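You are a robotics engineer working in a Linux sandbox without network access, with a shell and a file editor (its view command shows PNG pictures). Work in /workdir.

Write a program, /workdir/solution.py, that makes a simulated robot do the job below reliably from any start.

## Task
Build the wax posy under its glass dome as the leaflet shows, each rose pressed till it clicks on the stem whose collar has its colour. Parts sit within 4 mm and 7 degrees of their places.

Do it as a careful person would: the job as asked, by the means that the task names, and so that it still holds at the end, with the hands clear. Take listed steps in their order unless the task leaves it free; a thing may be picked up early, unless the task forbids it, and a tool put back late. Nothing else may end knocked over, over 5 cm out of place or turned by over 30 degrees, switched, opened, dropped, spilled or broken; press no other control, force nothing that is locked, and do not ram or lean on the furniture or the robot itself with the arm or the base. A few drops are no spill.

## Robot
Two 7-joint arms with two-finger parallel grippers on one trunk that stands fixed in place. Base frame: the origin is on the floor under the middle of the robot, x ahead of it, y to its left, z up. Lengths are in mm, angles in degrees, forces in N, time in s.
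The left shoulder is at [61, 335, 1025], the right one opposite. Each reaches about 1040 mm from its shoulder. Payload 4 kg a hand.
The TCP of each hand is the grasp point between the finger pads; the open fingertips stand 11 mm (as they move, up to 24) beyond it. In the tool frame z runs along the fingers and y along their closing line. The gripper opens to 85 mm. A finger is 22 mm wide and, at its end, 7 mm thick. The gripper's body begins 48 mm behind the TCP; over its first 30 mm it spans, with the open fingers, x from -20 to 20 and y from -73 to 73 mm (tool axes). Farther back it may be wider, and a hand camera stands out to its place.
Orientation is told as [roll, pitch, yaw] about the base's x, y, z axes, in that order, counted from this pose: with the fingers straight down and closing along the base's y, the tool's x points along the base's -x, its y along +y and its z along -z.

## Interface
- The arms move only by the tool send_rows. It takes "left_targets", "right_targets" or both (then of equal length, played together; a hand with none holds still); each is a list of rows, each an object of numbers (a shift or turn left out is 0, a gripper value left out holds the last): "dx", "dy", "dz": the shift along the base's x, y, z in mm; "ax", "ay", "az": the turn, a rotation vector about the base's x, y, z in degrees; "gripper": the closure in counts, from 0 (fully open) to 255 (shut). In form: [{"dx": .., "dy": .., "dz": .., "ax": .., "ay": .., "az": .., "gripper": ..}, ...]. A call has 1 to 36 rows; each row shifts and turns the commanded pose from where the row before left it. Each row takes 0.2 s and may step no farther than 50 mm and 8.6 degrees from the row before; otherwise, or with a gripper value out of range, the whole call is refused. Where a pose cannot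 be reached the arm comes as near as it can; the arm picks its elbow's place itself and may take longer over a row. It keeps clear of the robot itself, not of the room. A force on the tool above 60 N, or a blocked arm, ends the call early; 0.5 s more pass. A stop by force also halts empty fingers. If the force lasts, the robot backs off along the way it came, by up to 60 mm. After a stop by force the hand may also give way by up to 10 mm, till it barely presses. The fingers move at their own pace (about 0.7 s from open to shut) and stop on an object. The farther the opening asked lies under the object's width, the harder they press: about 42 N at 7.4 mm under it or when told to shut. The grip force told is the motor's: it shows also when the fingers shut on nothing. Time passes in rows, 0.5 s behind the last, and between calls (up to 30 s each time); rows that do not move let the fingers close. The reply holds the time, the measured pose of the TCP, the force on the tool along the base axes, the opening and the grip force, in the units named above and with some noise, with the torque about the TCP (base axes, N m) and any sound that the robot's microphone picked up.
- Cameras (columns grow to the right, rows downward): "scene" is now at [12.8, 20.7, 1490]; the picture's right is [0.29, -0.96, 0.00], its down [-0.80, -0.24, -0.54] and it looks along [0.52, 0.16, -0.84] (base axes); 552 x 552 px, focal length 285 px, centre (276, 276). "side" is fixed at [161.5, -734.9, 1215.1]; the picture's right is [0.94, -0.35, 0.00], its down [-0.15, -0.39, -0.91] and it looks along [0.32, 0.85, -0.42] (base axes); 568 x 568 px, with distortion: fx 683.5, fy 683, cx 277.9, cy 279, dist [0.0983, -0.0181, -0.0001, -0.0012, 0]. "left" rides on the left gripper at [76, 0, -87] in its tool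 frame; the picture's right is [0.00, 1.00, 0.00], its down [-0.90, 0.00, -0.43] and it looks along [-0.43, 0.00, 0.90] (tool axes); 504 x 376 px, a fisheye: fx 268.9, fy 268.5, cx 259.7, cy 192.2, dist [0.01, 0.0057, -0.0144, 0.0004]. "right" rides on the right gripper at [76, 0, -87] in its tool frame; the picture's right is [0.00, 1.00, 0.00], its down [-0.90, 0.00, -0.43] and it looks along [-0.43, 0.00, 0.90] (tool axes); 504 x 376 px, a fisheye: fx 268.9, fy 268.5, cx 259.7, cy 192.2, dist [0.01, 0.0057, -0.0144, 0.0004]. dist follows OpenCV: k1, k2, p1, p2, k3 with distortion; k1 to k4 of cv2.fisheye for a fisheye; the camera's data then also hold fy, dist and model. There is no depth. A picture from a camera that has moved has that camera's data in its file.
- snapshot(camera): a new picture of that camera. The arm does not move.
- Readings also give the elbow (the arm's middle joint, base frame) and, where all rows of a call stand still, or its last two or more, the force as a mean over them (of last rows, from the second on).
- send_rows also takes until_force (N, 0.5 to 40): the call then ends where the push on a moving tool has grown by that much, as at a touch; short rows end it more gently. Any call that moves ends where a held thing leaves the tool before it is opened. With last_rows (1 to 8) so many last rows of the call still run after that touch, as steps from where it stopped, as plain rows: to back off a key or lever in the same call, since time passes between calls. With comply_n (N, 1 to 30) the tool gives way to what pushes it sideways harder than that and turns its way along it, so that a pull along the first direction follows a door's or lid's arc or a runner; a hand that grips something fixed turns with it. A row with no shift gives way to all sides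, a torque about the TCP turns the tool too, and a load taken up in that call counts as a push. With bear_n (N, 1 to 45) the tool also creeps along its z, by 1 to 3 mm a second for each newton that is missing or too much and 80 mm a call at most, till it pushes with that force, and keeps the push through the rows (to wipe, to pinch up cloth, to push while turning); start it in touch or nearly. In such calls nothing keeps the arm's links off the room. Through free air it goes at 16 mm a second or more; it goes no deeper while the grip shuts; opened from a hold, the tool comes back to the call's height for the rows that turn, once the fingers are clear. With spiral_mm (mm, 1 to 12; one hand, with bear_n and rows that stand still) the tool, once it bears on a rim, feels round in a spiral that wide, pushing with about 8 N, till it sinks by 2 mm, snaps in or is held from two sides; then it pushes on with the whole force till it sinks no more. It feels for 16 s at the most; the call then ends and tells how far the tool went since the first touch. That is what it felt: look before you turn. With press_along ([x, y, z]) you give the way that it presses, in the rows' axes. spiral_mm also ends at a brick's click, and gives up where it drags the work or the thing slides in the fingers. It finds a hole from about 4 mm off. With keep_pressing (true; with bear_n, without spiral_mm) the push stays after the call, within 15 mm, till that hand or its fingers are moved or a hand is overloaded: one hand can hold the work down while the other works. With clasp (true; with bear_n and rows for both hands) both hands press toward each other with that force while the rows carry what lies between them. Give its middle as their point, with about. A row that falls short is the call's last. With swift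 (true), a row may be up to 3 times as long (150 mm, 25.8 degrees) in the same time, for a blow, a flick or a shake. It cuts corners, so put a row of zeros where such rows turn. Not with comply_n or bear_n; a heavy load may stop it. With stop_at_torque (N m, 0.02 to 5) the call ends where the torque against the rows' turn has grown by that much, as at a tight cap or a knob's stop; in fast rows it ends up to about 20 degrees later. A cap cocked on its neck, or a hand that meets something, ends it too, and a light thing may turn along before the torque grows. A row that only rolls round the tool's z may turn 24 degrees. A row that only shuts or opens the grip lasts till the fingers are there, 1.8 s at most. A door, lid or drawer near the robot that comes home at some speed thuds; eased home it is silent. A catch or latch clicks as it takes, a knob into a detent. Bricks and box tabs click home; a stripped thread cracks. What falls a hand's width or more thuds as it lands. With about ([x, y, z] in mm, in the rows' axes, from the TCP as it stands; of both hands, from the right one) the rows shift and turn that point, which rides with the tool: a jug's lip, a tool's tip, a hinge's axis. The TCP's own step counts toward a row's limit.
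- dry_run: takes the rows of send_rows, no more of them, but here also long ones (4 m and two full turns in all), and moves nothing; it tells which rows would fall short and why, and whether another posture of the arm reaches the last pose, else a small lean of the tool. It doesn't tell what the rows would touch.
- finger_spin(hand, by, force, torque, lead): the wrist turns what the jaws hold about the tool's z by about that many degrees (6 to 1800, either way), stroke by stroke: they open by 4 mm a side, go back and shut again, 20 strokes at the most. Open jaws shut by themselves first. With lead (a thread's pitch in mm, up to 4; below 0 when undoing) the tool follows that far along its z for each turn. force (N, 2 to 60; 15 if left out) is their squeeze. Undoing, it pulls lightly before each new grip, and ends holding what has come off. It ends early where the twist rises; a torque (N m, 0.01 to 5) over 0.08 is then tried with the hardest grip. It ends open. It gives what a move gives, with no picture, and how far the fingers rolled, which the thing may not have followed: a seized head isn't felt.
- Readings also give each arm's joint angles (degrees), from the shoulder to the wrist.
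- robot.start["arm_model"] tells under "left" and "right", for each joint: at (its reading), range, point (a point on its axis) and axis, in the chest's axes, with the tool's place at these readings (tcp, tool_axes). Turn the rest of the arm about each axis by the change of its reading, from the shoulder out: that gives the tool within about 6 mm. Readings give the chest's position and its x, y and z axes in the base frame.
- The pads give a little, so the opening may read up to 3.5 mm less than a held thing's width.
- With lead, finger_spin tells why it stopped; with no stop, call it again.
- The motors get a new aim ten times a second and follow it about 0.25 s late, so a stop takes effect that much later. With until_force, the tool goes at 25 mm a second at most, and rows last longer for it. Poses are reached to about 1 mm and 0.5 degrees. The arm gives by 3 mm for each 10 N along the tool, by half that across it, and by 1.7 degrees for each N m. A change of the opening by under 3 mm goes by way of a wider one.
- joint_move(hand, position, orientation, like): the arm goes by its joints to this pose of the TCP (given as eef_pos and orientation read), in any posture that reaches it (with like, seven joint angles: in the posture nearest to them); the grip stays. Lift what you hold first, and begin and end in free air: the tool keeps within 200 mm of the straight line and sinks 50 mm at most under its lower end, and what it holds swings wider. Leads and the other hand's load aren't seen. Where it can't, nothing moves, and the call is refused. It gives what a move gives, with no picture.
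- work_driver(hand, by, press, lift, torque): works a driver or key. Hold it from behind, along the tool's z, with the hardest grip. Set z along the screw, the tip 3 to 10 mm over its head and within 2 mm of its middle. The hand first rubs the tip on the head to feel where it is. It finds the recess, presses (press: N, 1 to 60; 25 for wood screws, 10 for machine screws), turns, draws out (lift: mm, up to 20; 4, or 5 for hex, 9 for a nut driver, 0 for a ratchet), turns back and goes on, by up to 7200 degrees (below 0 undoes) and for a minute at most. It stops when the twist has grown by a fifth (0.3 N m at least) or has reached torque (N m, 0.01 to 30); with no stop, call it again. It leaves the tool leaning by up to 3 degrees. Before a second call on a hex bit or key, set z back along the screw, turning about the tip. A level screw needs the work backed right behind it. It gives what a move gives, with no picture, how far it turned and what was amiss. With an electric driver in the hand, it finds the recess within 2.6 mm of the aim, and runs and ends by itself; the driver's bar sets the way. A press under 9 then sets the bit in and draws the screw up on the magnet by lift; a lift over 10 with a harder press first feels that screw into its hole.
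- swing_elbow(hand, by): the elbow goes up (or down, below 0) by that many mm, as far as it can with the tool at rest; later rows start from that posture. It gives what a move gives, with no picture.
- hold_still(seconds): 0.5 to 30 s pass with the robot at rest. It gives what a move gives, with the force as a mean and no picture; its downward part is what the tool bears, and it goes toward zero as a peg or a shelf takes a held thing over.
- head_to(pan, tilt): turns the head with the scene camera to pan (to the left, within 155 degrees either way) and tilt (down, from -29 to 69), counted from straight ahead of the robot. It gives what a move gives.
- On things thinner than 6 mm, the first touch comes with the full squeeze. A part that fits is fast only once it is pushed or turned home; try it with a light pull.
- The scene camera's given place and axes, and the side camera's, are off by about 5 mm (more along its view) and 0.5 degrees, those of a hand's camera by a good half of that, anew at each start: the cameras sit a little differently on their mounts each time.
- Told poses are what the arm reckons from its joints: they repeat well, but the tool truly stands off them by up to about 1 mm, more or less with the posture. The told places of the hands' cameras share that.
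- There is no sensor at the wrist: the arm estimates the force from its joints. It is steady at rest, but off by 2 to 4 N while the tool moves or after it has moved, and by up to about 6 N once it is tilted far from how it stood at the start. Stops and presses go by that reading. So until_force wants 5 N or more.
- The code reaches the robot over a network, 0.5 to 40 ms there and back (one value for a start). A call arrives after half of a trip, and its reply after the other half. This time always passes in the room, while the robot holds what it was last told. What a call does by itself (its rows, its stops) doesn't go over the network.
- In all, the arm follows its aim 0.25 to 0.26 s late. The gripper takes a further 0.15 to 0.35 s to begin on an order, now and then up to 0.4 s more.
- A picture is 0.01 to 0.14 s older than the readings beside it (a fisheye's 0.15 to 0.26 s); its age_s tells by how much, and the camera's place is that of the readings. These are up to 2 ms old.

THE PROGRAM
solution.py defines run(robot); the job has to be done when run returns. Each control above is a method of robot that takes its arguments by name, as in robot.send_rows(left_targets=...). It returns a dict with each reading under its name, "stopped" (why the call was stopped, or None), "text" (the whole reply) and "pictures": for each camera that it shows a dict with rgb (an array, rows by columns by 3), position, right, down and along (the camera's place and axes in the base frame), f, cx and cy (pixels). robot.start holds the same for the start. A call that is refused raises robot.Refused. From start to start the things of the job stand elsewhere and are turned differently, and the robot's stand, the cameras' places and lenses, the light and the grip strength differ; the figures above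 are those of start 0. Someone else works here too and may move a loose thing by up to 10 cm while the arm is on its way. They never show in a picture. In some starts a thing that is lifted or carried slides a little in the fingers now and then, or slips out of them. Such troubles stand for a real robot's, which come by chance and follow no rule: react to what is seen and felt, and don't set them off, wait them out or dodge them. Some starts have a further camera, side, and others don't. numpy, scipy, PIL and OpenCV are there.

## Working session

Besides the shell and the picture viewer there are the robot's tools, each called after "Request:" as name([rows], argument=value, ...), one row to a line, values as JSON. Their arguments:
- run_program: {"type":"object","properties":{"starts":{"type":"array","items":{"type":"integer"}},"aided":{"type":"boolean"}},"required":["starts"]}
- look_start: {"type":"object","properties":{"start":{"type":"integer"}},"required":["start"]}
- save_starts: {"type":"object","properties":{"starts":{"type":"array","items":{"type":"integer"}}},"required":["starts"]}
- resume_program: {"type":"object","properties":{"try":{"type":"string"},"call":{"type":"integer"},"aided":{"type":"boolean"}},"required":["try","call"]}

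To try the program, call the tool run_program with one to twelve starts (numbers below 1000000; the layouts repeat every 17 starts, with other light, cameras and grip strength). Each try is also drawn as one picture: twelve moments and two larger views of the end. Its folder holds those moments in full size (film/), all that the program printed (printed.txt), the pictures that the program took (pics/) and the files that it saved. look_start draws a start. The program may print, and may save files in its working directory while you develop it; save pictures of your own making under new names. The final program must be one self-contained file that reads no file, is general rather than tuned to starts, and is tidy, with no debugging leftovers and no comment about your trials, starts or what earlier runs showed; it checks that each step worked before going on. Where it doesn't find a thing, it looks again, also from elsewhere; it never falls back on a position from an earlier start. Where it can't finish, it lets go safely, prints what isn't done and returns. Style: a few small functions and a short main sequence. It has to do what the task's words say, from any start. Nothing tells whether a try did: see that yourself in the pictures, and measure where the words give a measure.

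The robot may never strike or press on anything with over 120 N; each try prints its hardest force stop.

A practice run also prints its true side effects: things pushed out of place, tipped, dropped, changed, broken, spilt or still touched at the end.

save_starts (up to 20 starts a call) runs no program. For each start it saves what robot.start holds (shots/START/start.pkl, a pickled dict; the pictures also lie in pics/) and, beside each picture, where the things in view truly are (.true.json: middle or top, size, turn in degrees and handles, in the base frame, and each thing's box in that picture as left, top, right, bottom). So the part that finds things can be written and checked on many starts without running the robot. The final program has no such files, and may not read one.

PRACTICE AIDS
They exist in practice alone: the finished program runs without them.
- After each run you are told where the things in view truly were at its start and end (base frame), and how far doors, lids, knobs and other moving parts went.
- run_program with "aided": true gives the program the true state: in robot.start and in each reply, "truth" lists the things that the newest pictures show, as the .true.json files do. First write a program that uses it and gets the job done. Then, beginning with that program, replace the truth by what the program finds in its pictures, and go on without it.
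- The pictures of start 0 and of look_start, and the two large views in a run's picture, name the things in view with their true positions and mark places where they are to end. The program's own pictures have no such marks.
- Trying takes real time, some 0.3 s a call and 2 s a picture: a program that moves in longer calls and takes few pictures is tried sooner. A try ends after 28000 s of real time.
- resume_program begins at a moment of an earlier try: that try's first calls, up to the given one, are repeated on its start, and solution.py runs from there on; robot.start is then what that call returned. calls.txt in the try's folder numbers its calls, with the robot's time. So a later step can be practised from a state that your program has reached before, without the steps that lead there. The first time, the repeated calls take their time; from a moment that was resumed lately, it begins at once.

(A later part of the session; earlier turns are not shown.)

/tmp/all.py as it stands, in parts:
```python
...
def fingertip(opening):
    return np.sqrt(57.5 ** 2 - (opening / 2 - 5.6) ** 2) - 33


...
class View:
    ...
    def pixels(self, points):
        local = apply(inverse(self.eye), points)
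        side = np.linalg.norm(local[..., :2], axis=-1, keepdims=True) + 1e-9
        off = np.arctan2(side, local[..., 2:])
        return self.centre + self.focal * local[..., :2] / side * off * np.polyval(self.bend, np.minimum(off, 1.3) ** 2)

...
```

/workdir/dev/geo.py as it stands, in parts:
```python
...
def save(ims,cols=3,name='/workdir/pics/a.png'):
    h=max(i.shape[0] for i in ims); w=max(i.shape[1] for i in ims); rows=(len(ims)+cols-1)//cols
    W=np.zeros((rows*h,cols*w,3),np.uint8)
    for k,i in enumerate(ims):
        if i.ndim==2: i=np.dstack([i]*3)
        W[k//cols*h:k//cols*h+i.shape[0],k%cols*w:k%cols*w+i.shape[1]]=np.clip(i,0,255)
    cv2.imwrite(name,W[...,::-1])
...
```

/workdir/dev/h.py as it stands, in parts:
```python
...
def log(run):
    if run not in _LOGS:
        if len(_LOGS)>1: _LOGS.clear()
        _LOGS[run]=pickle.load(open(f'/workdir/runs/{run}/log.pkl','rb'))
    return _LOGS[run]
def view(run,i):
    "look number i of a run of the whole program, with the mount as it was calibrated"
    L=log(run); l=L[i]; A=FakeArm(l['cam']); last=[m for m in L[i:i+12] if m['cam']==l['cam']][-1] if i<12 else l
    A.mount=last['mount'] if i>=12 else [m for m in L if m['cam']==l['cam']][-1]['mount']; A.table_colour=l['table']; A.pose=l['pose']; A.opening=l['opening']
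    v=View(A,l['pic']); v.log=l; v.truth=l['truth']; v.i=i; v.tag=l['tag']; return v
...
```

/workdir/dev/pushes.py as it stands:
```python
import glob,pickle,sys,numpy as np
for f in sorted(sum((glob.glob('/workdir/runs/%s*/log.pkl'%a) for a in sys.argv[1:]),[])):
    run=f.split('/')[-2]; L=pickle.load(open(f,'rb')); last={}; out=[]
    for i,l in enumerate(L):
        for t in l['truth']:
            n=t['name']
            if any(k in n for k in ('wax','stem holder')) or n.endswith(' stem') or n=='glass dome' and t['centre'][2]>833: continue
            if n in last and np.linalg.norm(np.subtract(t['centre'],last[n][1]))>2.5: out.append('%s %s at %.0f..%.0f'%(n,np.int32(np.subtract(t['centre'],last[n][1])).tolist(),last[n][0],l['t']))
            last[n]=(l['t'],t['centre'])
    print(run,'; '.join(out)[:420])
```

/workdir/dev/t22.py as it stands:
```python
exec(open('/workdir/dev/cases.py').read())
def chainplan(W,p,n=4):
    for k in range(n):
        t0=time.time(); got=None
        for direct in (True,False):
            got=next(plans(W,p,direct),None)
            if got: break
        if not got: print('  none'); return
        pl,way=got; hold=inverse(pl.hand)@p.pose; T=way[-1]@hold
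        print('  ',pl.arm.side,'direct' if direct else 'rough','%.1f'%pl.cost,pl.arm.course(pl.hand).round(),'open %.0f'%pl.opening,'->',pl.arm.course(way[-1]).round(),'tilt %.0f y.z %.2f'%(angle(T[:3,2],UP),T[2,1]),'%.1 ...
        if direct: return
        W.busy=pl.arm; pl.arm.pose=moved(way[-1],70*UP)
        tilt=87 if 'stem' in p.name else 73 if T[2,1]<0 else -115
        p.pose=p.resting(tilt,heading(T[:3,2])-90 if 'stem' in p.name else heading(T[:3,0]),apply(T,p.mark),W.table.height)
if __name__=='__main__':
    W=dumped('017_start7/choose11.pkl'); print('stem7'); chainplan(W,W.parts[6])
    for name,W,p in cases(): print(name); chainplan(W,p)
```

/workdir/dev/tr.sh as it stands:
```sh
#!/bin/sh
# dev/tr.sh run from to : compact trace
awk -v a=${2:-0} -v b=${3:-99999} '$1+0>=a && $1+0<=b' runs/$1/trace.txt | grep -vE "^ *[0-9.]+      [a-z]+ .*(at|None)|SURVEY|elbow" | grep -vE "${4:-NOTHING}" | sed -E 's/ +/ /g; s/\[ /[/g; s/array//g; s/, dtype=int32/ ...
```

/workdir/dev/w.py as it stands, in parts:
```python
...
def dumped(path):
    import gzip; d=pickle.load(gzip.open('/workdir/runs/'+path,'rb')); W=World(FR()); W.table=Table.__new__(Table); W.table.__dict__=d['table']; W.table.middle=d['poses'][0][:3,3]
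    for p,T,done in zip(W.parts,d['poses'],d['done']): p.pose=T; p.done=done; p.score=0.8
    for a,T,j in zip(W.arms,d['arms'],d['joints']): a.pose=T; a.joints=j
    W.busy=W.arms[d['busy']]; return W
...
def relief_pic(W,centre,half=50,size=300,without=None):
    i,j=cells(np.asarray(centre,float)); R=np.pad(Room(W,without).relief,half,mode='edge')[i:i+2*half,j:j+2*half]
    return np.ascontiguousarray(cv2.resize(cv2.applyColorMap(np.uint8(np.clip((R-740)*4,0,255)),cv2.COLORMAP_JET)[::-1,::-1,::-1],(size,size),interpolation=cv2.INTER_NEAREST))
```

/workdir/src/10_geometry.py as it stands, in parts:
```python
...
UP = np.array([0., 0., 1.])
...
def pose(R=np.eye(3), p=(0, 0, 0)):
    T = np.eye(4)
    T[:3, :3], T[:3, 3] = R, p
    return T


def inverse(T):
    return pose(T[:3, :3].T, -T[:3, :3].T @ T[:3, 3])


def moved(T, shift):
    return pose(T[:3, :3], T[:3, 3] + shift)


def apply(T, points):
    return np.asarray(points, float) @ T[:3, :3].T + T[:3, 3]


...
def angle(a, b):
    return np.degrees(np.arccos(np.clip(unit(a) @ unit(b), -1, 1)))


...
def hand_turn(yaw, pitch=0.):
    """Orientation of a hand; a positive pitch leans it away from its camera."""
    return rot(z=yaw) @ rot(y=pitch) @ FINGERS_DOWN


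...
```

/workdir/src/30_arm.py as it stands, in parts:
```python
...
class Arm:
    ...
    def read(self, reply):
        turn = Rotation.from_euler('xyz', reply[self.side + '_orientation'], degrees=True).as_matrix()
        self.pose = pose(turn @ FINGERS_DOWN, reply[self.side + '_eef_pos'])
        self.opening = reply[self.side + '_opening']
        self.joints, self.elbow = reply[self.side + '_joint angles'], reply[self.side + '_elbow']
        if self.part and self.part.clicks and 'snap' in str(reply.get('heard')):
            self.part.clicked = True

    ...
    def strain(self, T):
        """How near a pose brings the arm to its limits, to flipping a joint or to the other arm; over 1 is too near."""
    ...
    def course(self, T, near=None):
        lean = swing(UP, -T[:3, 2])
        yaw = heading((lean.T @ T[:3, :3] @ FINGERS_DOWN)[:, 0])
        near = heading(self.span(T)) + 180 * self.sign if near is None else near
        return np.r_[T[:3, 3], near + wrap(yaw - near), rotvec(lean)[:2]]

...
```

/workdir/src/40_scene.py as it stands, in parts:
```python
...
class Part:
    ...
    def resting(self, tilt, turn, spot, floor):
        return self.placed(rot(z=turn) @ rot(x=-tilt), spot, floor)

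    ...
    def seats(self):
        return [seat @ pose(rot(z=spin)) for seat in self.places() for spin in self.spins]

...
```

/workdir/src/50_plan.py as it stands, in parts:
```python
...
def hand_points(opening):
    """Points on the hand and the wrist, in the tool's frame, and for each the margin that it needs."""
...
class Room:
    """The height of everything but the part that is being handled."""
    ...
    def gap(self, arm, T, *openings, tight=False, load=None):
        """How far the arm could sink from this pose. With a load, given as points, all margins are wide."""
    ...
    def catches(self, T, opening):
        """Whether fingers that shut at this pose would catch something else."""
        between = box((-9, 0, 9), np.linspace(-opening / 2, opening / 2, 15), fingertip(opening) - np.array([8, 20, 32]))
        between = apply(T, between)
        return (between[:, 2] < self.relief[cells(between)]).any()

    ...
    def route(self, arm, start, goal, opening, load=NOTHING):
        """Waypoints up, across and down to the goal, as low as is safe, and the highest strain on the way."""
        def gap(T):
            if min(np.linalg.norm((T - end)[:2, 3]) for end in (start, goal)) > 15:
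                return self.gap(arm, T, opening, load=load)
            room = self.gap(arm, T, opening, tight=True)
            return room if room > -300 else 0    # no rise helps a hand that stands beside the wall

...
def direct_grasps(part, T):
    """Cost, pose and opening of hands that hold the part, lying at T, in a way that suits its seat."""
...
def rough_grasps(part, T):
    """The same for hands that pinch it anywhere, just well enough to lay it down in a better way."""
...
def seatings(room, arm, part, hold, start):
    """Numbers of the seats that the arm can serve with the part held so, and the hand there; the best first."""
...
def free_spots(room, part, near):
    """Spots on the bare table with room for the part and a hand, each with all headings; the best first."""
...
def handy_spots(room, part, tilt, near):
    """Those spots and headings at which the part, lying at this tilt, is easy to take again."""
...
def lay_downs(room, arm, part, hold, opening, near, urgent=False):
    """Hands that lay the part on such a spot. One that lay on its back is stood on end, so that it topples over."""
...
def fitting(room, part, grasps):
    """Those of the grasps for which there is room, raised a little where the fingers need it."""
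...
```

```bash
cd /workdir && python3 dev/drops.py 023 | cut -c1-200 | head -60; python3 dev/pushes.py 023 | cut -c1-200 | head -40
```

```text
== 023_start34 end 1038 done 13

== 023_start36 end 820 done 13
  119 nat holder -> [] :  hhd lld llR lld llR lld ysd rsd psd wsd yrd rrd prd wrd ddd
== 023_start37 end 1478 done 13

== 023_start38 end 881 done 13

== 023_start39 end 841 done 13

== 023_start40 end 1427 done 8
  603 nat yellow stem -> [([-23, -115, 9], 111)] :  psd rsd wsd <there is no way to take the > <there is no way to take the > <there is no way to take the > <there is no way to take the > <there is no
== 023_start42 end 1126 done 13
  460 nat leaf -> [([20, 35, 47], 4)] :  llR llR lld ysd rsd psd wsd yrd rrd prd wrd! wrd ddd
== 023_start43 end 1119 done 13

== 023_start44 end 1037 done 13

== 023_start46 end 839 done 13

== 023_start47 end 1379 done 13
  255 nat leaf -> [([-40, 112, 10], 79)] :  llR
  466 nat leaf -> [([-93, 105, 8], 115)] :  llR llR lld llR! llR lld ysd rsd psd wsd yrd rrd prd wrd ddd
== 023_start48 end 1265 done 13
  581 nat yellow rose -> [([36, -201, 18], 172)] :  yrd <the yellow rose does not go > yrR yrd rrd! rrR rrd prd wrd ddd
023_start34 
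023_start36 
023_start37 
023_start38 
023_start39 
023_start40 
023_start42 leaflet [6, 2, 0] at 640..781; leaf rest [-14, 1, 0] at 640..800
023_start43 leaf rest [-3, 1, 0] at 558..569; leaf rest [0, 6, 0] at 637..738
023_start44 
023_start46 
023_start47 
023_start48 
```

```bash
cd /workdir && W=200 dev/tr.sh 023_start40 580 920 'look|refresh|hold' | head -40; grep -n "yellow stem" runs/023_start40/trace.txt | cut -c1-170 | head -20; cat dev/t4.py | head -40
```

```text
 582.9 feel left 0.2 of 11 xy [0.4 -0. ] steps [2.4 2.7 2.1 2.6 2.5 1.8] Fz [1 1 3]
 585.8 PLAN 9 yellow stem left direct cost 1.1 [458. -65. 797.7 225. -14.1 14.1] open 23 lean 20 cpu 0.3
 595.6 still True score 0.76/0.62 moved [1.5 0.3 -0. ] at [455. -69.2 771.3] tilt 0 ERR [-1. 0.8 0.3] tt 0 yaw -95.0
 598.5 still True score 0.73/0.62 moved [0.3 -0.3 -0. ] at [455.3 -69.4 771.3] tilt 0 ERR [-0.7 0.6 0.3] tt 0 yaw -95.0
 601.8 take True opening 9.8 F [1.5, -0.2, -0.8]
 603.4 MISHAP the yellow stem is no longer held send<go<travel (([459.3, -64.7, 903.4, 224.7, -14.1, 14. ]), ([33, 43, 0, 72, -20, 69, -70]))
 697.5 INSPECT yellow stem score 0.69 at [425.8 -64.9 749.9] tilt 111 ERR [-1.2 0.1 0.9] tt 111 yaw -95.0 cpu 3
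 697.5 PLAN 10 pink stem right direct cost 0.5 [447.2 -103.8 823.8 -60. -17.3 -10. ] open 23 lean 20 cpu 7.2
 715.2 still True score 0.84/0.65 moved [0.7 0.7 -0. ] at [451.1 -108.6 784.5] tilt 0 ERR [-0.9 0.4 0.5] tt 0 yaw -95.0
 718.1 still True score 0.85/0.65 moved [0. 0.5 -0. ] at [451.1 -108.2 784.5] tilt 0 ERR [-0.9 0.8 0.5] tt 0 yaw -95.0
 721.4 take True opening 9.8 F [-0.1, 0.1, 2.0]
 743.1 feel left 0.1 of 13 xy [-0.1 0.5] steps [2.5 2.1 3. 2.5 3.3 2.1 1.1] Fz [3 3 4]
 744.0 slid False share 0.68 [-0.1 -0.2 -0.1] [-0. -0.3 -0. ] at [478. 49.2 797.5] tilt 0 ERR [-1. 0.2 -0.5] tt 1 yaw -68.0
 747.2 PLAN 11 red stem right direct cost 0.4 [445.3 -142.8 810.8 -75. -19.3 -5.2] open 23 lean 20 cpu 5.9
 759.4 still True score 0.72/0.56 moved [0.8 0. -0. ] at [447.7 -148.9 778. ] tilt 0 ERR [-1.3 1.1 1. ] tt 0 yaw -95.0
 762.3 still True score 0.76/0.56 moved [0.2 0.4 -0. ] at [447.9 -148.5 778. ] tilt 0 ERR [-1.1 1.5 1. ] tt 0 yaw -95.0
 765.6 take True opening 9.8 F [1.5, 0.3, 1.0]
 786.8 feel left 1.3 of 13 xy [0.5 0.8] steps [2.3 2.2 2.6 2.3 2.3 3.1 0.2] Fz [2 1 5]
 787.7 slid False share 0.80 [-0.2 -0.5 0.5] [-1. -2. 0.5] at [437.1 77.7 792.3] tilt 0 ERR [0.1 -0.3 0.3] tt 2 yaw 112.0
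 791.0 PLAN 12 white stem right direct cost 0.2 [446.8 -194.3 852.8 -240. 17.3 10. ] open 23 lean 20 cpu 5.5
 803.0 still True score 0.82/0.76 moved [2.1 -1.6 -0. ] at [445.7 -190.5 799. ] tilt 0 ERR [-0.3 -0.5 1. ] tt 0 yaw -95.0
 805.9 still True score 0.86/0.76 moved [-0.1 0. -0. ] at [445.6 -190.5 799. ] tilt 0 ERR [-0.4 -0.5 1. ] tt 0 yaw -95.0
 809.3 take True opening 9.8 F [0.4, -0.7, 0.9]
 830.9 feel left 0.7 of 26 xy [0.1 0.5] steps [2.5 2.5 3.4 2. 2.3 2.4 2.6 2.5 2.4 2.4 2.7 1.5 -0. ] Fz [2 3 6]
 831.8 slid False share 0.60 [0. -0.2 0.3] [0.1 0.2 -0.1] at [449.3 51.3 812.5] tilt 0 ERR [-0.7 -0.7 0.5] tt 1 yaw -97.0
 834.9 MISHAP there is no way to take the yellow stem choose (([452.6, 44.7, 905.4, -243.2, 17.7, 9.2]), ([50, 39, 30, 84, -42, 67, -69]))
 907.4 MISHAP there is no way to take the yellow stem choose (([478.6, -274.3, 999.5, -10.4, -3.7, -19.8]), ([13, 6, 0, 112, 11, 43, 148]))
8:  78.8      yellow stem 0.62  at [453.5 -69.5 771.3] tilt 0 ERR [-2.5  0.5  0.3] true tilt 0 yaw -95.0
127: 585.8 PLAN 9 yellow stem left direct cost 1.1 [458.  -65.  797.7 225.  -14.1  14.1] open 23 lean 20 cpu 0.3
133: 603.4 MISHAP the yellow stem is no longer held send<go<travel (array([459.3, -64.7, 903.4, 224.7, -14.1,  14. ]), array([ 33,  43,   0,  72, -20,  69, -70], dtype=in
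135: 665.8      yellow stem 0.51 ODD at [426.1 -64.6 745.9] tilt 108 ERR [-0.9  0.4 -3.1] true tilt 111 yaw -95.0
147: 697.5 INSPECT yellow stem score 0.69 at [425.8 -64.9 749.9] tilt 111 ERR [-1.2  0.1  0.9] true tilt 111 yaw -95.0 cpu 3
205: 834.9 MISHAP there is no way to take the yellow stem choose<install_one<install (array([ 452.6,   44.7,  905.4, -243.2,   17.7,    9.2]), array([ 50,  39,  30,  84, 
207: 907.4      yellow stem 0.50  at [424.5 -66.1 745. ] tilt 87 ERR [-2.5 -0.1 -4. ] true tilt 111 yaw -95.0
213: 907.4 MISHAP there is no way to take the yellow stem choose<install_one<install (array([ 478.6, -274.3,  999.5,  -10.4,   -3.7,  -19.8]), array([ 13,   6,   0, 112, 
215: 985.2      yellow stem 0.57  at [424.3 -66.6 745. ] tilt 87 ERR [-2.7 -0.6 -4. ] true tilt 111 yaw -95.0
221: 985.2 MISHAP there is no way to take the yellow stem choose<install_one<install (array([ 479.2, -274.5, 1000.6,  -10.6,   -4. ,  -20. ]), array([ 14,   6,   1, 112, 
223:1065.5      yellow stem 0.54  at [424.5 -67.1 745. ] tilt 87 ERR [-2.5 -1.1 -4. ] true tilt 111 yaw -95.0
229:1065.5 MISHAP there is no way to take the yellow stem choose<install_one<install (array([ 479.3, -274.2,  999.8,  -10.4,   -3.4,  -19.9]), array([ 16,   6,   4, 112, 
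231:1151.9      yellow stem 0.52  at [424.6 -66.6 745. ] tilt 87 ERR [-2.4 -0.6 -4. ] true tilt 111 yaw -95.0
237:1151.9 MISHAP there is no way to take the yellow stem choose<install_one<install (array([ 478.9, -274.9, 1000.1,  -10.4,   -3.6,  -20.1]), array([ 18,   6,   5, 112, 
239:1232.5      yellow stem 0.53  at [424.5 -66.5 745. ] tilt 87 ERR [-2.5 -0.5 -4. ] true tilt 111 yaw -95.0
245:1232.5 MISHAP there is no way to take the yellow stem choose<install_one<install (array([ 479.9, -274.4, 1000.2,  -10.7,   -4.2,  -19.6]), array([ 24,   6,  12, 112, 
247:1315.8      yellow stem 0.52  at [424.5 -66.5 745. ] tilt 87 ERR [-2.5 -0.5 -4. ] true tilt 111 yaw -95.0
253:1315.8 MISHAP there is no way to take the yellow stem choose<install_one<install (array([ 478.6, -273.5, 1000.4,  -10.2,   -3.5,  -20.1]), array([ 27,   6,  15, 113, 
255:1398.7      yellow stem 0.54 ODD at [425.3 -67.2 746.5] tilt 107 ERR [-1.7 -1.2 -2.5] true tilt 111 yaw -95.0
264:1426.8 INSPECT yellow stem score 0.69 at [425.1 -65.6 749.2] tilt 110 ERR [-1.9  0.4  0.2] true tilt 111 yaw -95.0 cpu 3
exec(open('/workdir/dev/h.py').read())
NAMES={'base':'walnut base','holder':'green stem holder','leaf':'wax leaf','dome':'glass dome','yellow stem':'short stem','red stem':'medium stem','pink stem':'long stem','white stem':'tall stem',**{c+' rose':c+' wax rose' for c in STEMS}}
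def centre(part,T):
    return apply(T,(0,6,24) if part.name=='leaf' else (0,0,part.corners[:,2].max()/2))
if __name__=='__main__':
  R={}
  for run in [SURVEYS[int(a)] for a in sys.argv[1:]]:
    V=load(run); tr=truths(V); V=[v for v in V if v.tag=='survey']; t0=time.time()
    for A in {v.arm for v in V}: calibrate(A,[v for v in V if v.arm is A])
    B=np.array([t for t in tr if t['name']=='walnut base'][0]['centre'])
    def allowed(p):
        d=p-B; return (d[:,0]>-200)&(d[:,0]<240)&(d[:,1]>-350)&(d[:,1]<460)&~((d[:,0]>128)&(abs(d[:,1]+25)<235))
    for part in kit()[:3]+kit()[5:]:
        t0=time.time(); F=recognise(part,V,740,allowed); out=[]
        for s,T in F[:4 if part.name=='leaf' else 2]:
            c=centre(part,T); t=min((t for t in tr if t['name']==NAMES[part.name]),key=lambda t:np.linalg.norm(c-t['centre'])); e=c-t['centre']
            if np.linalg.norm(e)>15: out.append('%.2f X'%s)
            else: out.append('%.2f %s t%d/%d'%(s,'%d,%d,%d'%tuple(e.round()),angle(T[:3,2],UP),t['tilt'])+(' y%d'%wrap(heading(T[:3,0])-t['yaw']) if part.name=='leaf' else ' y%d'%wrap(heading(T[:3,0])-t['yaw']-90,120) if part.name=='holder' else ''))
        R.setdefault(part.name,[]).append('%s:%s'%(run[9:],' | '.join(out)))
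  pickle.dump(R,open('/tmp/R%s.pkl'%sys.argv[1],'wb'))
```

```bash
cd /workdir && cat dev/h.py | head -50; cat dev/cases.py | head -30; cat > /tmp/a.py <<'E'
exec(open('/workdir/dev/t22.py').read().split("if __name__")[0])
run='023_start40'; L=log(run)
idx=[i for i,l in enumerate(L) if 'inspect' in l['tag']]
print(idx)
W=dumped(run+'/choose13.pkl'); p=W.parts[5]; print(p.name,p.pose.round(2))
ims=[]
for i in idx[:3]:
    v=view(run,i); im=np.uint8(v.rgb).copy(); c=v.pixels(apply(p.pose,p.mark)).astype(int)
    x,y=np.clip(c[0]-80,0,344),np.clip(c[1]-80,0,216)
    ims.append(cv2.resize(im[y:y+160,x:x+160],(400,400),interpolation=cv2.INTER_CUBIC))
ims.append(relief_pic(W,apply(p.pose,p.mark),50,400,p))
save(ims,4)
E
python3 /tmp/a.py
```

```text
"offline harness: loads src/*.py (without the main part) and logged pictures"
import glob,pickle,sys,time,types,os
os.chdir('/workdir'); sys.path.insert(0,'/workdir/dev')
_src=''.join(open(f).read() for f in sorted(glob.glob('/workdir/src/*.py')))
open('/tmp/all.py','w').write(_src)
exec(compile(_src,'/tmp/all.py','exec'))
from geo import save,gam,scatter
np.set_printoptions(suppress=True,linewidth=200,precision=2)
class FakeArm:
    def __init__(s,side): s.side=side; s.mount=np.eye(4); s.table_colour=None; s.sign=1 if side=='left' else -1; s.shoulder=np.array([61.,335*s.sign,1025]); s.held=None
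def load(run,tags=None,arms=None):
    L=pickle.load(open(f'/workdir/runs/{run}/log.pkl','rb')); arms=arms or {s:FakeArm(s) for s in ('left','right')}; V=[]
    for i,l in enumerate(L):
        if 'pic' not in l: continue
        A=arms[l['cam']]
        if 'read' in l:
            r=l['read']; s=l['cam']; A.pose=pose(Rotation.from_euler('xyz',r[s+'_orientation'],degrees=True).as_matrix()@FINGERS_DOWN,r[s+'_eef_pos']); A.opening=r[s+'_opening']
        else: A.pose=l['pose']; A.opening=l['opening']
        if tags and l['tag'] not in tags and A.table_colour is not None: continue
        v=View(A,l['pic']); v.tag=l['tag']; v.truth=l.get('truth') or []; v.i=i; v.run=run; v.log=l
        if not tags or l['tag'] in tags: V.append(v)
    return V
SURVEYS=[f'011_start{i}' for i in range(9)]+[f'012_start{i}' for i in (9,10,11,12,13,14,15,16,20,27)]
def truths(V):
    "all things seen in any of the views"
    out=[]
    for v in V:
        for t in v.truth:
            if not any(t['name']==o['name'] and np.linalg.norm(np.subtract(t['centre'],o['centre']))<8 for o in out): out.append(t)
    return out
def draw(view,items,half=60,S=5,centre=None,g=0.7,edges=True):
    "items: (shape, world pose); zoomed crop with outline points (red) and found edges (cyan)"
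    if centre is None:
        sh,T=items[0]; sh=sh(view) if callable(sh) else sh; centre=apply(T,np.vstack([p.corners for p in sh])).mean(0)
    u,v=view.pixels(centre).round().astype(int); x0,y0=u-half,v-half
    im=cv2.warpAffine(gam(view.rgb,g),np.array([[S,0,-x0*S+(S-1)/2],[0,S,-y0*S+(S-1)/2]],float),(int(2*half*S),int(2*half*S)),flags=cv2.INTER_CUBIC)
    for sh,T in items:
        for piece,pts,nrm in outline(view,sh(view) if callable(sh) else sh,T):
            colour=piece.colour
            px=view.pixels(apply(T,pts)); off,w=find_edges(view,colour,px,nrm,3)
            for p,n,o,k in zip(px,nrm,off,w):
                q=(p-[x0,y0])*S+(S-1)/2; cv2.circle(im,tuple((q*16).astype(int)),16,(255,0,0),-1,cv2.LINE_AA,4)
                if k>0 and edges: q=q+o*n*S; cv2.circle(im,tuple((q*16).astype(int)),14,(0,255,255),-1,cv2.LINE_AA,4)
    return np.ascontiguousarray(im[::-1,::-1])
def text(im,t): cv2.putText(im,str(t),(5,16),0,0.5,(255,255,0)); return im
PAINT=dict(table=(40,60,160),white=(255,255,255),green=(0,110,0),leaf=(80,255,80),yellow=(255,255,0),wood=(230,170,110),walnut=(120,60,20),pink=(255,120,200),red=(255,0,0))
def paint(v):
    im=np.zeros(v.rgb.shape,np.uint8)
    for k,c in PAINT.items(): im[v.masks[k]>0]=c
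    return np.ascontiguousarray(im[::-1,::-1])
exec(open('/workdir/dev/w.py').read())
exec('def world_of'+open('/workdir/dev/t10.py').read().split("def world_of")[1].split("if __name__")[0])
def cases():
    for name,xy in (('3',(810,-286)),('4',(648,-267)),('6',(509,-108)),('7',(514,-75)),('8',(618,-95)),('9',(651,-100)),('9',(657,-46)),('9',(623,-220)),('13',(515,-128))):
        if name=='4': W=world_of(4); h=W.parts[1]; h.pose=h.seats()[0]; h.done=True
        else: W=dumped('016_start%s/choose2.pkl'%name)
        if name=='7':
            for q,T in zip(W.parts[2:5],log('016_start7')[12]['poses'][2:5]): q.pose=T
        yield name,W,min(W.parts[2:5],key=lambda p:np.linalg.norm(apply(p.pose,p.mark)[:2]-xy))
    W=rebuild('015_start0',84); p=W.parts[6]; p.pose=log('015_start0')[86]['poses'][6]; yield 'stem',W,p
    W=rebuild('015_start5',70); yield 'back',W,[q for q in W.parts[2:5] if not q.done][0]
[13, 14, 15, 21, 22, 23, 24, 25, 26, 29, 30, 31, 39, 40, 41, 49, 50, 51, 69, 70, 71, 162, 163, 164]
yellow stem [[ -0.05   0.35  -0.94 445.45]
 [  1.     0.03  -0.04 -64.04]
 [  0.01  -0.94  -0.35 757.23]
 [  0.     0.     0.     1.  ]]
```

View /workdir/pics/a.png

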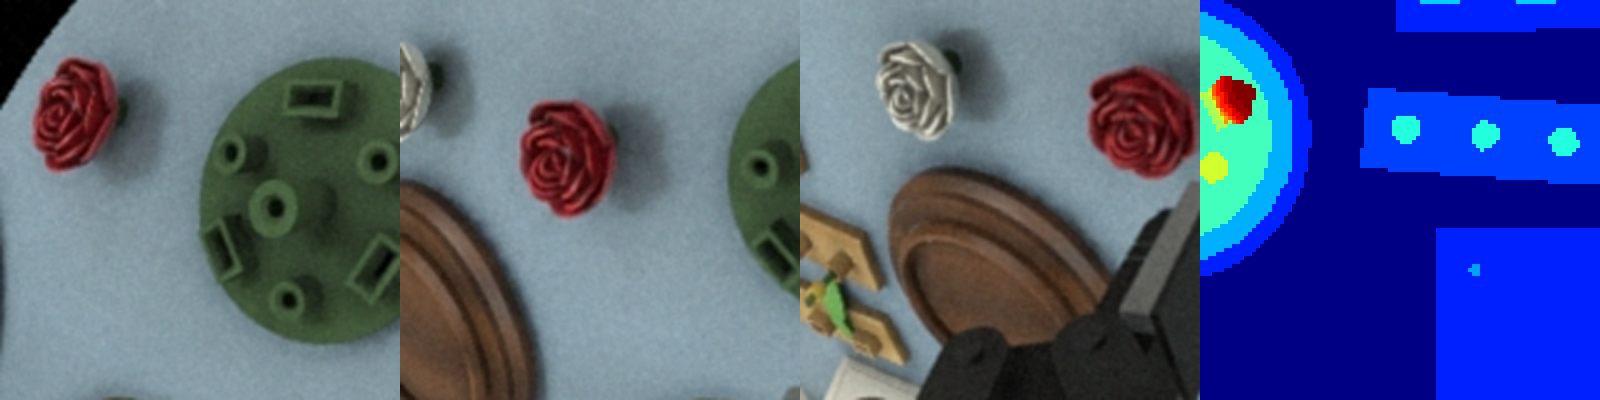

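```bash
cd /workdir && sed -i 's/for i in idx\[:3\]/for i in (69,70,71)/; s/c\[0\]-80,0,344/c[0]-80,0,344/' /tmp/a.py && cat >> /tmp/a.py <<'E'
def why2(W,p):
    room=Room(W,p)
    for direct in (True,False):
        G=sorted((direct_grasps if direct else rough_grasps)(p,p.pose),key=itemgetter(0))
        R=[(room.gap(a,h,o,o-10,tight=True),c,a.side,a.course(h).round(),o,room.catches(h,o)) for c,h,o in G for a in W.arms if a.strain(h)<1]
        R.sort(key=lambda r:-r[0]); print(direct,len(G),len(R))
        for r in R[:6]: print('   ',r)
        F=sorted(fitting(room,p,G),key=itemgetter(0)); print('  fit',len(F))
        for cost,arm,hand,o in F[:6]:
            hold=inverse(hand)@p.pose
            goals=[g for *_,g in seatings(room,arm,p,hold,hand)] if direct else list(islice(lay_downs(room,arm,p,hold,o-7,hand[:3,3]),2))
            there,s=room.route(arm,arm.pose,moved(hand,70*UP),o)
            on=[room.route(arm,hand,moved(g,45*UP),o-7,apply(hold,p.corners)) for g in goals[:2]]
            print('   ',arm.side,'%.1f'%cost,arm.course(hand).round(),'there s %.2f'%s,'goals',len(goals),['s %.2f'%s for w,s in on])
why2(W,p)
E
python3 /tmp/a.py
```

```text
[13, 14, 15, 21, 22, 23, 24, 25, 26, 29, 30, 31, 39, 40, 41, 49, 50, 51, 69, 70, 71, 162, 163, 164]
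yellow stem [[ -0.05   0.35  -0.94 445.45]
 [  1.     0.03  -0.04 -64.04]
 [  0.01  -0.94  -0.35 757.23]
 [  0.     0.     0.     1.  ]]
True 0 0
  fit 0
False 4608 5850
    (np.float64(-0.3331297272466145), np.float64(3.4871393436089013), 'left', array([417., -65., 765.,   0.,   0.,   0.]), np.float64(17.07515653333661), np.False_)
    (np.float64(-0.3331297272466145), np.float64(3.4871393436089013), 'right', array([417., -65., 765.,   0.,   0.,   0.]), np.float64(17.07515653333661), np.False_)
    (np.float64(-0.3331297272466145), np.float64(3.4871393436089027), 'left', array([417., -65., 765., 180.,   0.,   0.]), np.float64(17.07515653333661), np.False_)
    (np.float64(-0.3331297272466145), np.float64(3.4871393436089027), 'right', array([ 417.,  -65.,  765., -180.,    0.,    0.]), np.float64(17.07515653333661), np.False_)
    (np.float64(-0.3700990281296299), np.float64(0.48713934360890143), 'left', array([417., -65., 765.,   0.,   0.,   0.]), np.float64(22.07515653333661), np.False_)
    (np.float64(-0.3700990281296299), np.float64(0.48713934360890143), 'right', array([417., -65., 765.,   0.,   0.,   0.]), np.float64(22.07515653333661), np.False_)
  fit 92
    right 1.8 [ 417.  -65.  765. -180.    0.    0.] there s 0.55 goals 0 []
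    right 2.0 [ 418.  -65.  766. -180.    0.   15.] there s 0.62 goals 0 []
    left 2.8 [417. -65. 765. 180.   0.   0.] there s 0.93 goals 0 []
    left 3.8 [418. -65. 766. 180.   0.  15.] there s 0.82 goals 0 []
    right 4.1 [417. -65. 765.   0.   0.   0.] there s 0.87 goals 0 []
    left 4.3 [417. -65. 765.   0.   0.   0.] there s 0.93 goals 0 []
```

View /workdir/pics/a.png

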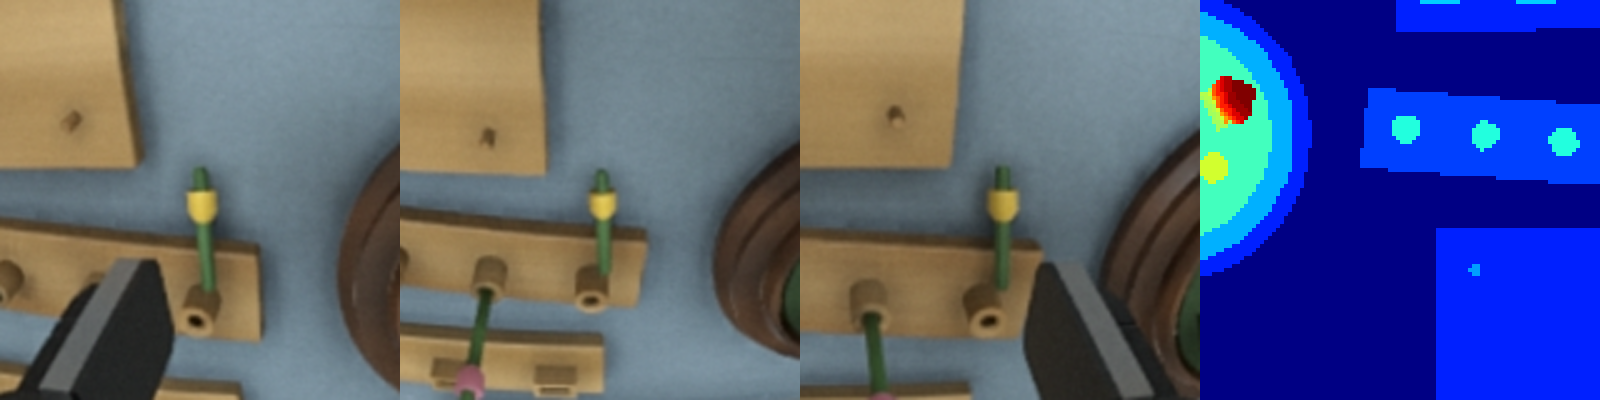

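```bash
cd /workdir && cat > /tmp/a.py <<'E'
exec(open('/workdir/dev/t22.py').read().split("if __name__")[0])
run='023_start40'
for k in (10,13):
    W=dumped(run+'/choose%d.pkl'%k); p=W.parts[5]; room=Room(W,p)
    lying=p.resting(87,0,UP,0)
    G=[(c,hand,o,apply(hand,hand_points(round(o))[0])[:,2].min()) for c,hand,o in sorted(direct_grasps(p,lying),key=itemgetter(0))]
    for c,hand,o,low in G:
        print(round(c,1),'lean %.0f'%angle(-hand[:3,2],lying[:3,2]),'cam up' if hand[2,0]>0 else 'cam down',round(o),round(low,1),[len(seatings(room,a,p,inverse(hand)@lying,a.pose)) for a in W.arms])
    print(len(list(free_spots(room,p,p.pose[:3,3]))),len(list(handy_spots(room,p,87,p.pose[:3,3]))))
    cost,arm,hand,o=sorted(fitting(room,p,sorted(rough_grasps(p,p.pose),key=itemgetter(0))),key=itemgetter(0))[0]
    hold=inverse(hand)@p.pose
    options = [(angle(lying[2, :3] @ hold[:3, :3].T, -UP), tilt) for tilt, lying in p.lyings]
    print(min(options))
    print(len(list(lay_downs(room,arm,p,hold,o-7,hand[:3,3]))))
E
python3 /tmp/a.py
```

```text
1.2 lean 28 cam up 23 -5.3 [5, 7]
2.2 lean 28 cam up 23 -1.4 [0, 0]
3.8 lean 36 cam up 23 -4.9 [0, 0]
4.0 lean 44 cam up 23 -4.4 [0, 0]
4.2 lean 28 cam up 18 -5.4 [5, 7]
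4.8 lean 36 cam up 23 -1.3 [0, 0]
5.0 lean 44 cam up 23 -1.3 [0, 0]
5.2 lean 28 cam up 18 -1.5 [0, 0]
6.8 lean 36 cam up 18 -5.0 [0, 0]
7.0 lean 44 cam up 18 -4.5 [0, 0]
7.8 lean 36 cam up 18 -1.4 [0, 0]
8.0 lean 44 cam up 18 -1.4 [0, 0]
960 0
(np.float64(23.538200427113853), 87)
0
1.2 lean 28 cam up 23 -5.3 [2, 1]
2.2 lean 28 cam up 23 -1.4 [0, 0]
3.8 lean 36 cam up 23 -4.9 [0, 0]
4.0 lean 44 cam up 23 -4.4 [0, 0]
4.2 lean 28 cam up 18 -5.4 [2, 1]
4.8 lean 36 cam up 23 -1.3 [0, 0]
5.0 lean 44 cam up 23 -1.3 [0, 0]
5.2 lean 28 cam up 18 -1.5 [0, 0]
6.8 lean 36 cam up 18 -5.0 [0, 0]
7.0 lean 44 cam up 18 -4.5 [0, 0]
7.8 lean 36 cam up 18 -1.4 [0, 0]
8.0 lean 44 cam up 18 -1.4 [0, 0]
960 0
(np.float64(23.538200427113853), 87)
0
```

```bash
cd /workdir && cat > /tmp/a.py <<'E'
exec(open('/workdir/dev/t22.py').read().split("if __name__")[0])
run='023_start40'
for k in (10,13):
    W=dumped(run+'/choose%d.pkl'%k); p=W.parts[5]; room=Room(W,p)
    lying=p.resting(87,0,UP,0)
    for lean in (20,28,36,44):
      for pad in ((0,0,-6),(-4.6,0,-6),(-4.6,0,-4),(-2,0,-3.5),(0,0,-3)):
        R=lying[:3,:3]@hand_turn(90,-lean)
        if R[2,2]>-0.3 or R[2,0]<0: R=lying[:3,:3]@hand_turn(-90,-lean)
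        hand=pose(R,apply(lying,p.grip)-R@(pad+fingertip(p.width)*UP)); hold=inverse(hand)@lying
        low=apply(hand,hand_points(22)[0])[:,2].min()
        out=[]
        for tight in (False,True):
          for extra in (9,5):
            g=[room.gap(W.arms[0],s@inverse(hold),p.width,p.width+extra,tight=tight) for s in p.seats()]
            out.append('%.1f/%d'%(max(g),sum(x>0 for x in g)))
        print(k,lean,pad,'low %.1f'%low,out)
E
python3 /tmp/a.py
```

```text
10 20 (0, 0, -6) low -8.4 ['3.7/12', '7.3/22', '7.8/21', '7.8/24']
10 20 (-4.6, 0, -6) low -4.2 ['3.0/5', '6.0/10', '7.8/10', '8.4/14']
10 20 (-4.6, 0, -4) low -3.4 ['4.9/9', '7.9/14', '7.0/14', '10.3/18']
10 20 (-2, 0, -3.5) low -5.6 ['4.9/11', '8.9/17', '11.0/15', '11.6/24']
10 20 (0, 0, -3) low -7.2 ['7.4/13', '10.1/21', '10.9/22', '10.9/24']
10 28 (0, 0, -6) low -5.3 ['3.6/8', '6.6/12', '5.9/15', '7.1/20']
10 28 (-4.6, 0, -6) low -1.4 ['-0.8/0', '4.5/4', '5.3/9', '8.2/11']
10 28 (-4.6, 0, -4) low -0.4 ['1.0/4', '6.8/9', '9.2/10', '9.9/12']
10 28 (-2, 0, -3.5) low -2.3 ['4.2/11', '7.8/16', '9.0/15', '9.0/24']
10 28 (0, 0, -3) low -3.8 ['6.0/13', '9.2/20', '9.8/22', '9.8/24']
10 36 (0, 0, -6) low -4.9 ['-0.8/0', '6.0/3', '6.1/8', '6.5/12']
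10 36 (-4.6, 0, -6) low -1.3 ['-1.1/0', '3.3/3', '4.1/3', '4.8/3']
10 36 (-4.6, 0, -4) low -0.1 ['0.5/1', '5.2/3', '9.7/3', '9.7/3']
10 36 (-2, 0, -3.5) low -1.8 ['2.4/1', '6.8/3', '7.6/4', '7.6/8']
10 36 (0, 0, -3) low -3.0 ['1.6/3', '8.4/4', '8.9/12', '8.9/13']
10 44 (0, 0, -6) low -4.4 ['-0.8/0', '5.4/2', '5.9/2', '5.9/5']
10 44 (-4.6, 0, -6) low -1.3 ['-1.2/0', '2.2/3', '2.9/2', '2.9/3']
10 44 (-4.6, 0, -4) low 0.2 ['0.2/1', '3.8/3', '5.7/3', '5.7/3']
10 44 (-2, 0, -3.5) low -1.2 ['2.4/1', '5.8/3', '6.5/2', '6.5/3']
10 44 (0, 0, -3) low -2.2 ['1.4/1', '7.6/3', '8.2/3', '8.2/5']
13 20 (0, 0, -6) low -8.4 ['6.9/2', '7.6/6', '8.1/6', '8.1/9']
13 20 (-4.6, 0, -6) low -4.2 ['1.0/1', '6.3/5', '8.8/4', '8.8/10']
13 20 (-4.6, 0, -4) low -3.4 ['1.6/3', '8.2/6', '10.6/5', '10.6/10']
13 20 (-2, 0, -3.5) low -5.6 ['5.4/4', '9.3/7', '10.1/8', '10.3/8']
13 20 (0, 0, -3) low -7.2 ['7.7/4', '10.4/6', '10.9/9', '11.2/9']
13 28 (0, 0, -6) low -5.3 ['3.3/2', '6.9/7', '7.4/8', '7.4/11']
13 28 (-4.6, 0, -6) low -1.4 ['-1.7/0', '4.9/3', '8.5/4', '8.5/8']
13 28 (-4.6, 0, -4) low -0.4 ['-0.5/0', '6.7/4', '10.3/6', '10.3/9']
13 28 (-2, 0, -3.5) low -2.3 ['1.7/4', '8.2/7', '8.8/8', '9.3/10']
13 28 (0, 0, -3) low -3.8 ['5.5/4', '9.2/8', '10.1/8', '10.2/9']
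13 36 (0, 0, -6) low -4.9 ['-0.8/0', '6.3/4', '6.8/6', '6.8/7']
13 36 (-4.6, 0, -6) low -1.3 ['-1.8/0', '3.6/3', '4.4/2', '4.4/4']
13 36 (-4.6, 0, -4) low -0.1 ['-1.8/0', '5.6/3', '6.7/2', '6.7/4']
13 36 (-2, 0, -3.5) low -1.8 ['1.8/1', '7.2/3', '8.0/5', '8.0/9']
13 36 (0, 0, -3) low -3.0 ['3.4/2', '8.7/4', '9.2/6', '9.2/11']
13 44 (0, 0, -6) low -4.4 ['-1.4/0', '4.0/2', '6.2/4', '6.2/6']
13 44 (-4.6, 0, -6) low -1.3 ['-3.1/0', '2.6/3', '3.2/3', '3.2/5']
13 44 (-4.6, 0, -4) low 0.2 ['2.4/1', '4.0/3', '5.2/2', '5.2/4']
13 44 (-2, 0, -3.5) low -1.2 ['1.7/1', '6.2/3', '6.8/3', '6.8/5']
13 44 (0, 0, -3) low -2.2 ['3.5/1', '7.9/4', '8.4/3', '8.4/6']
```

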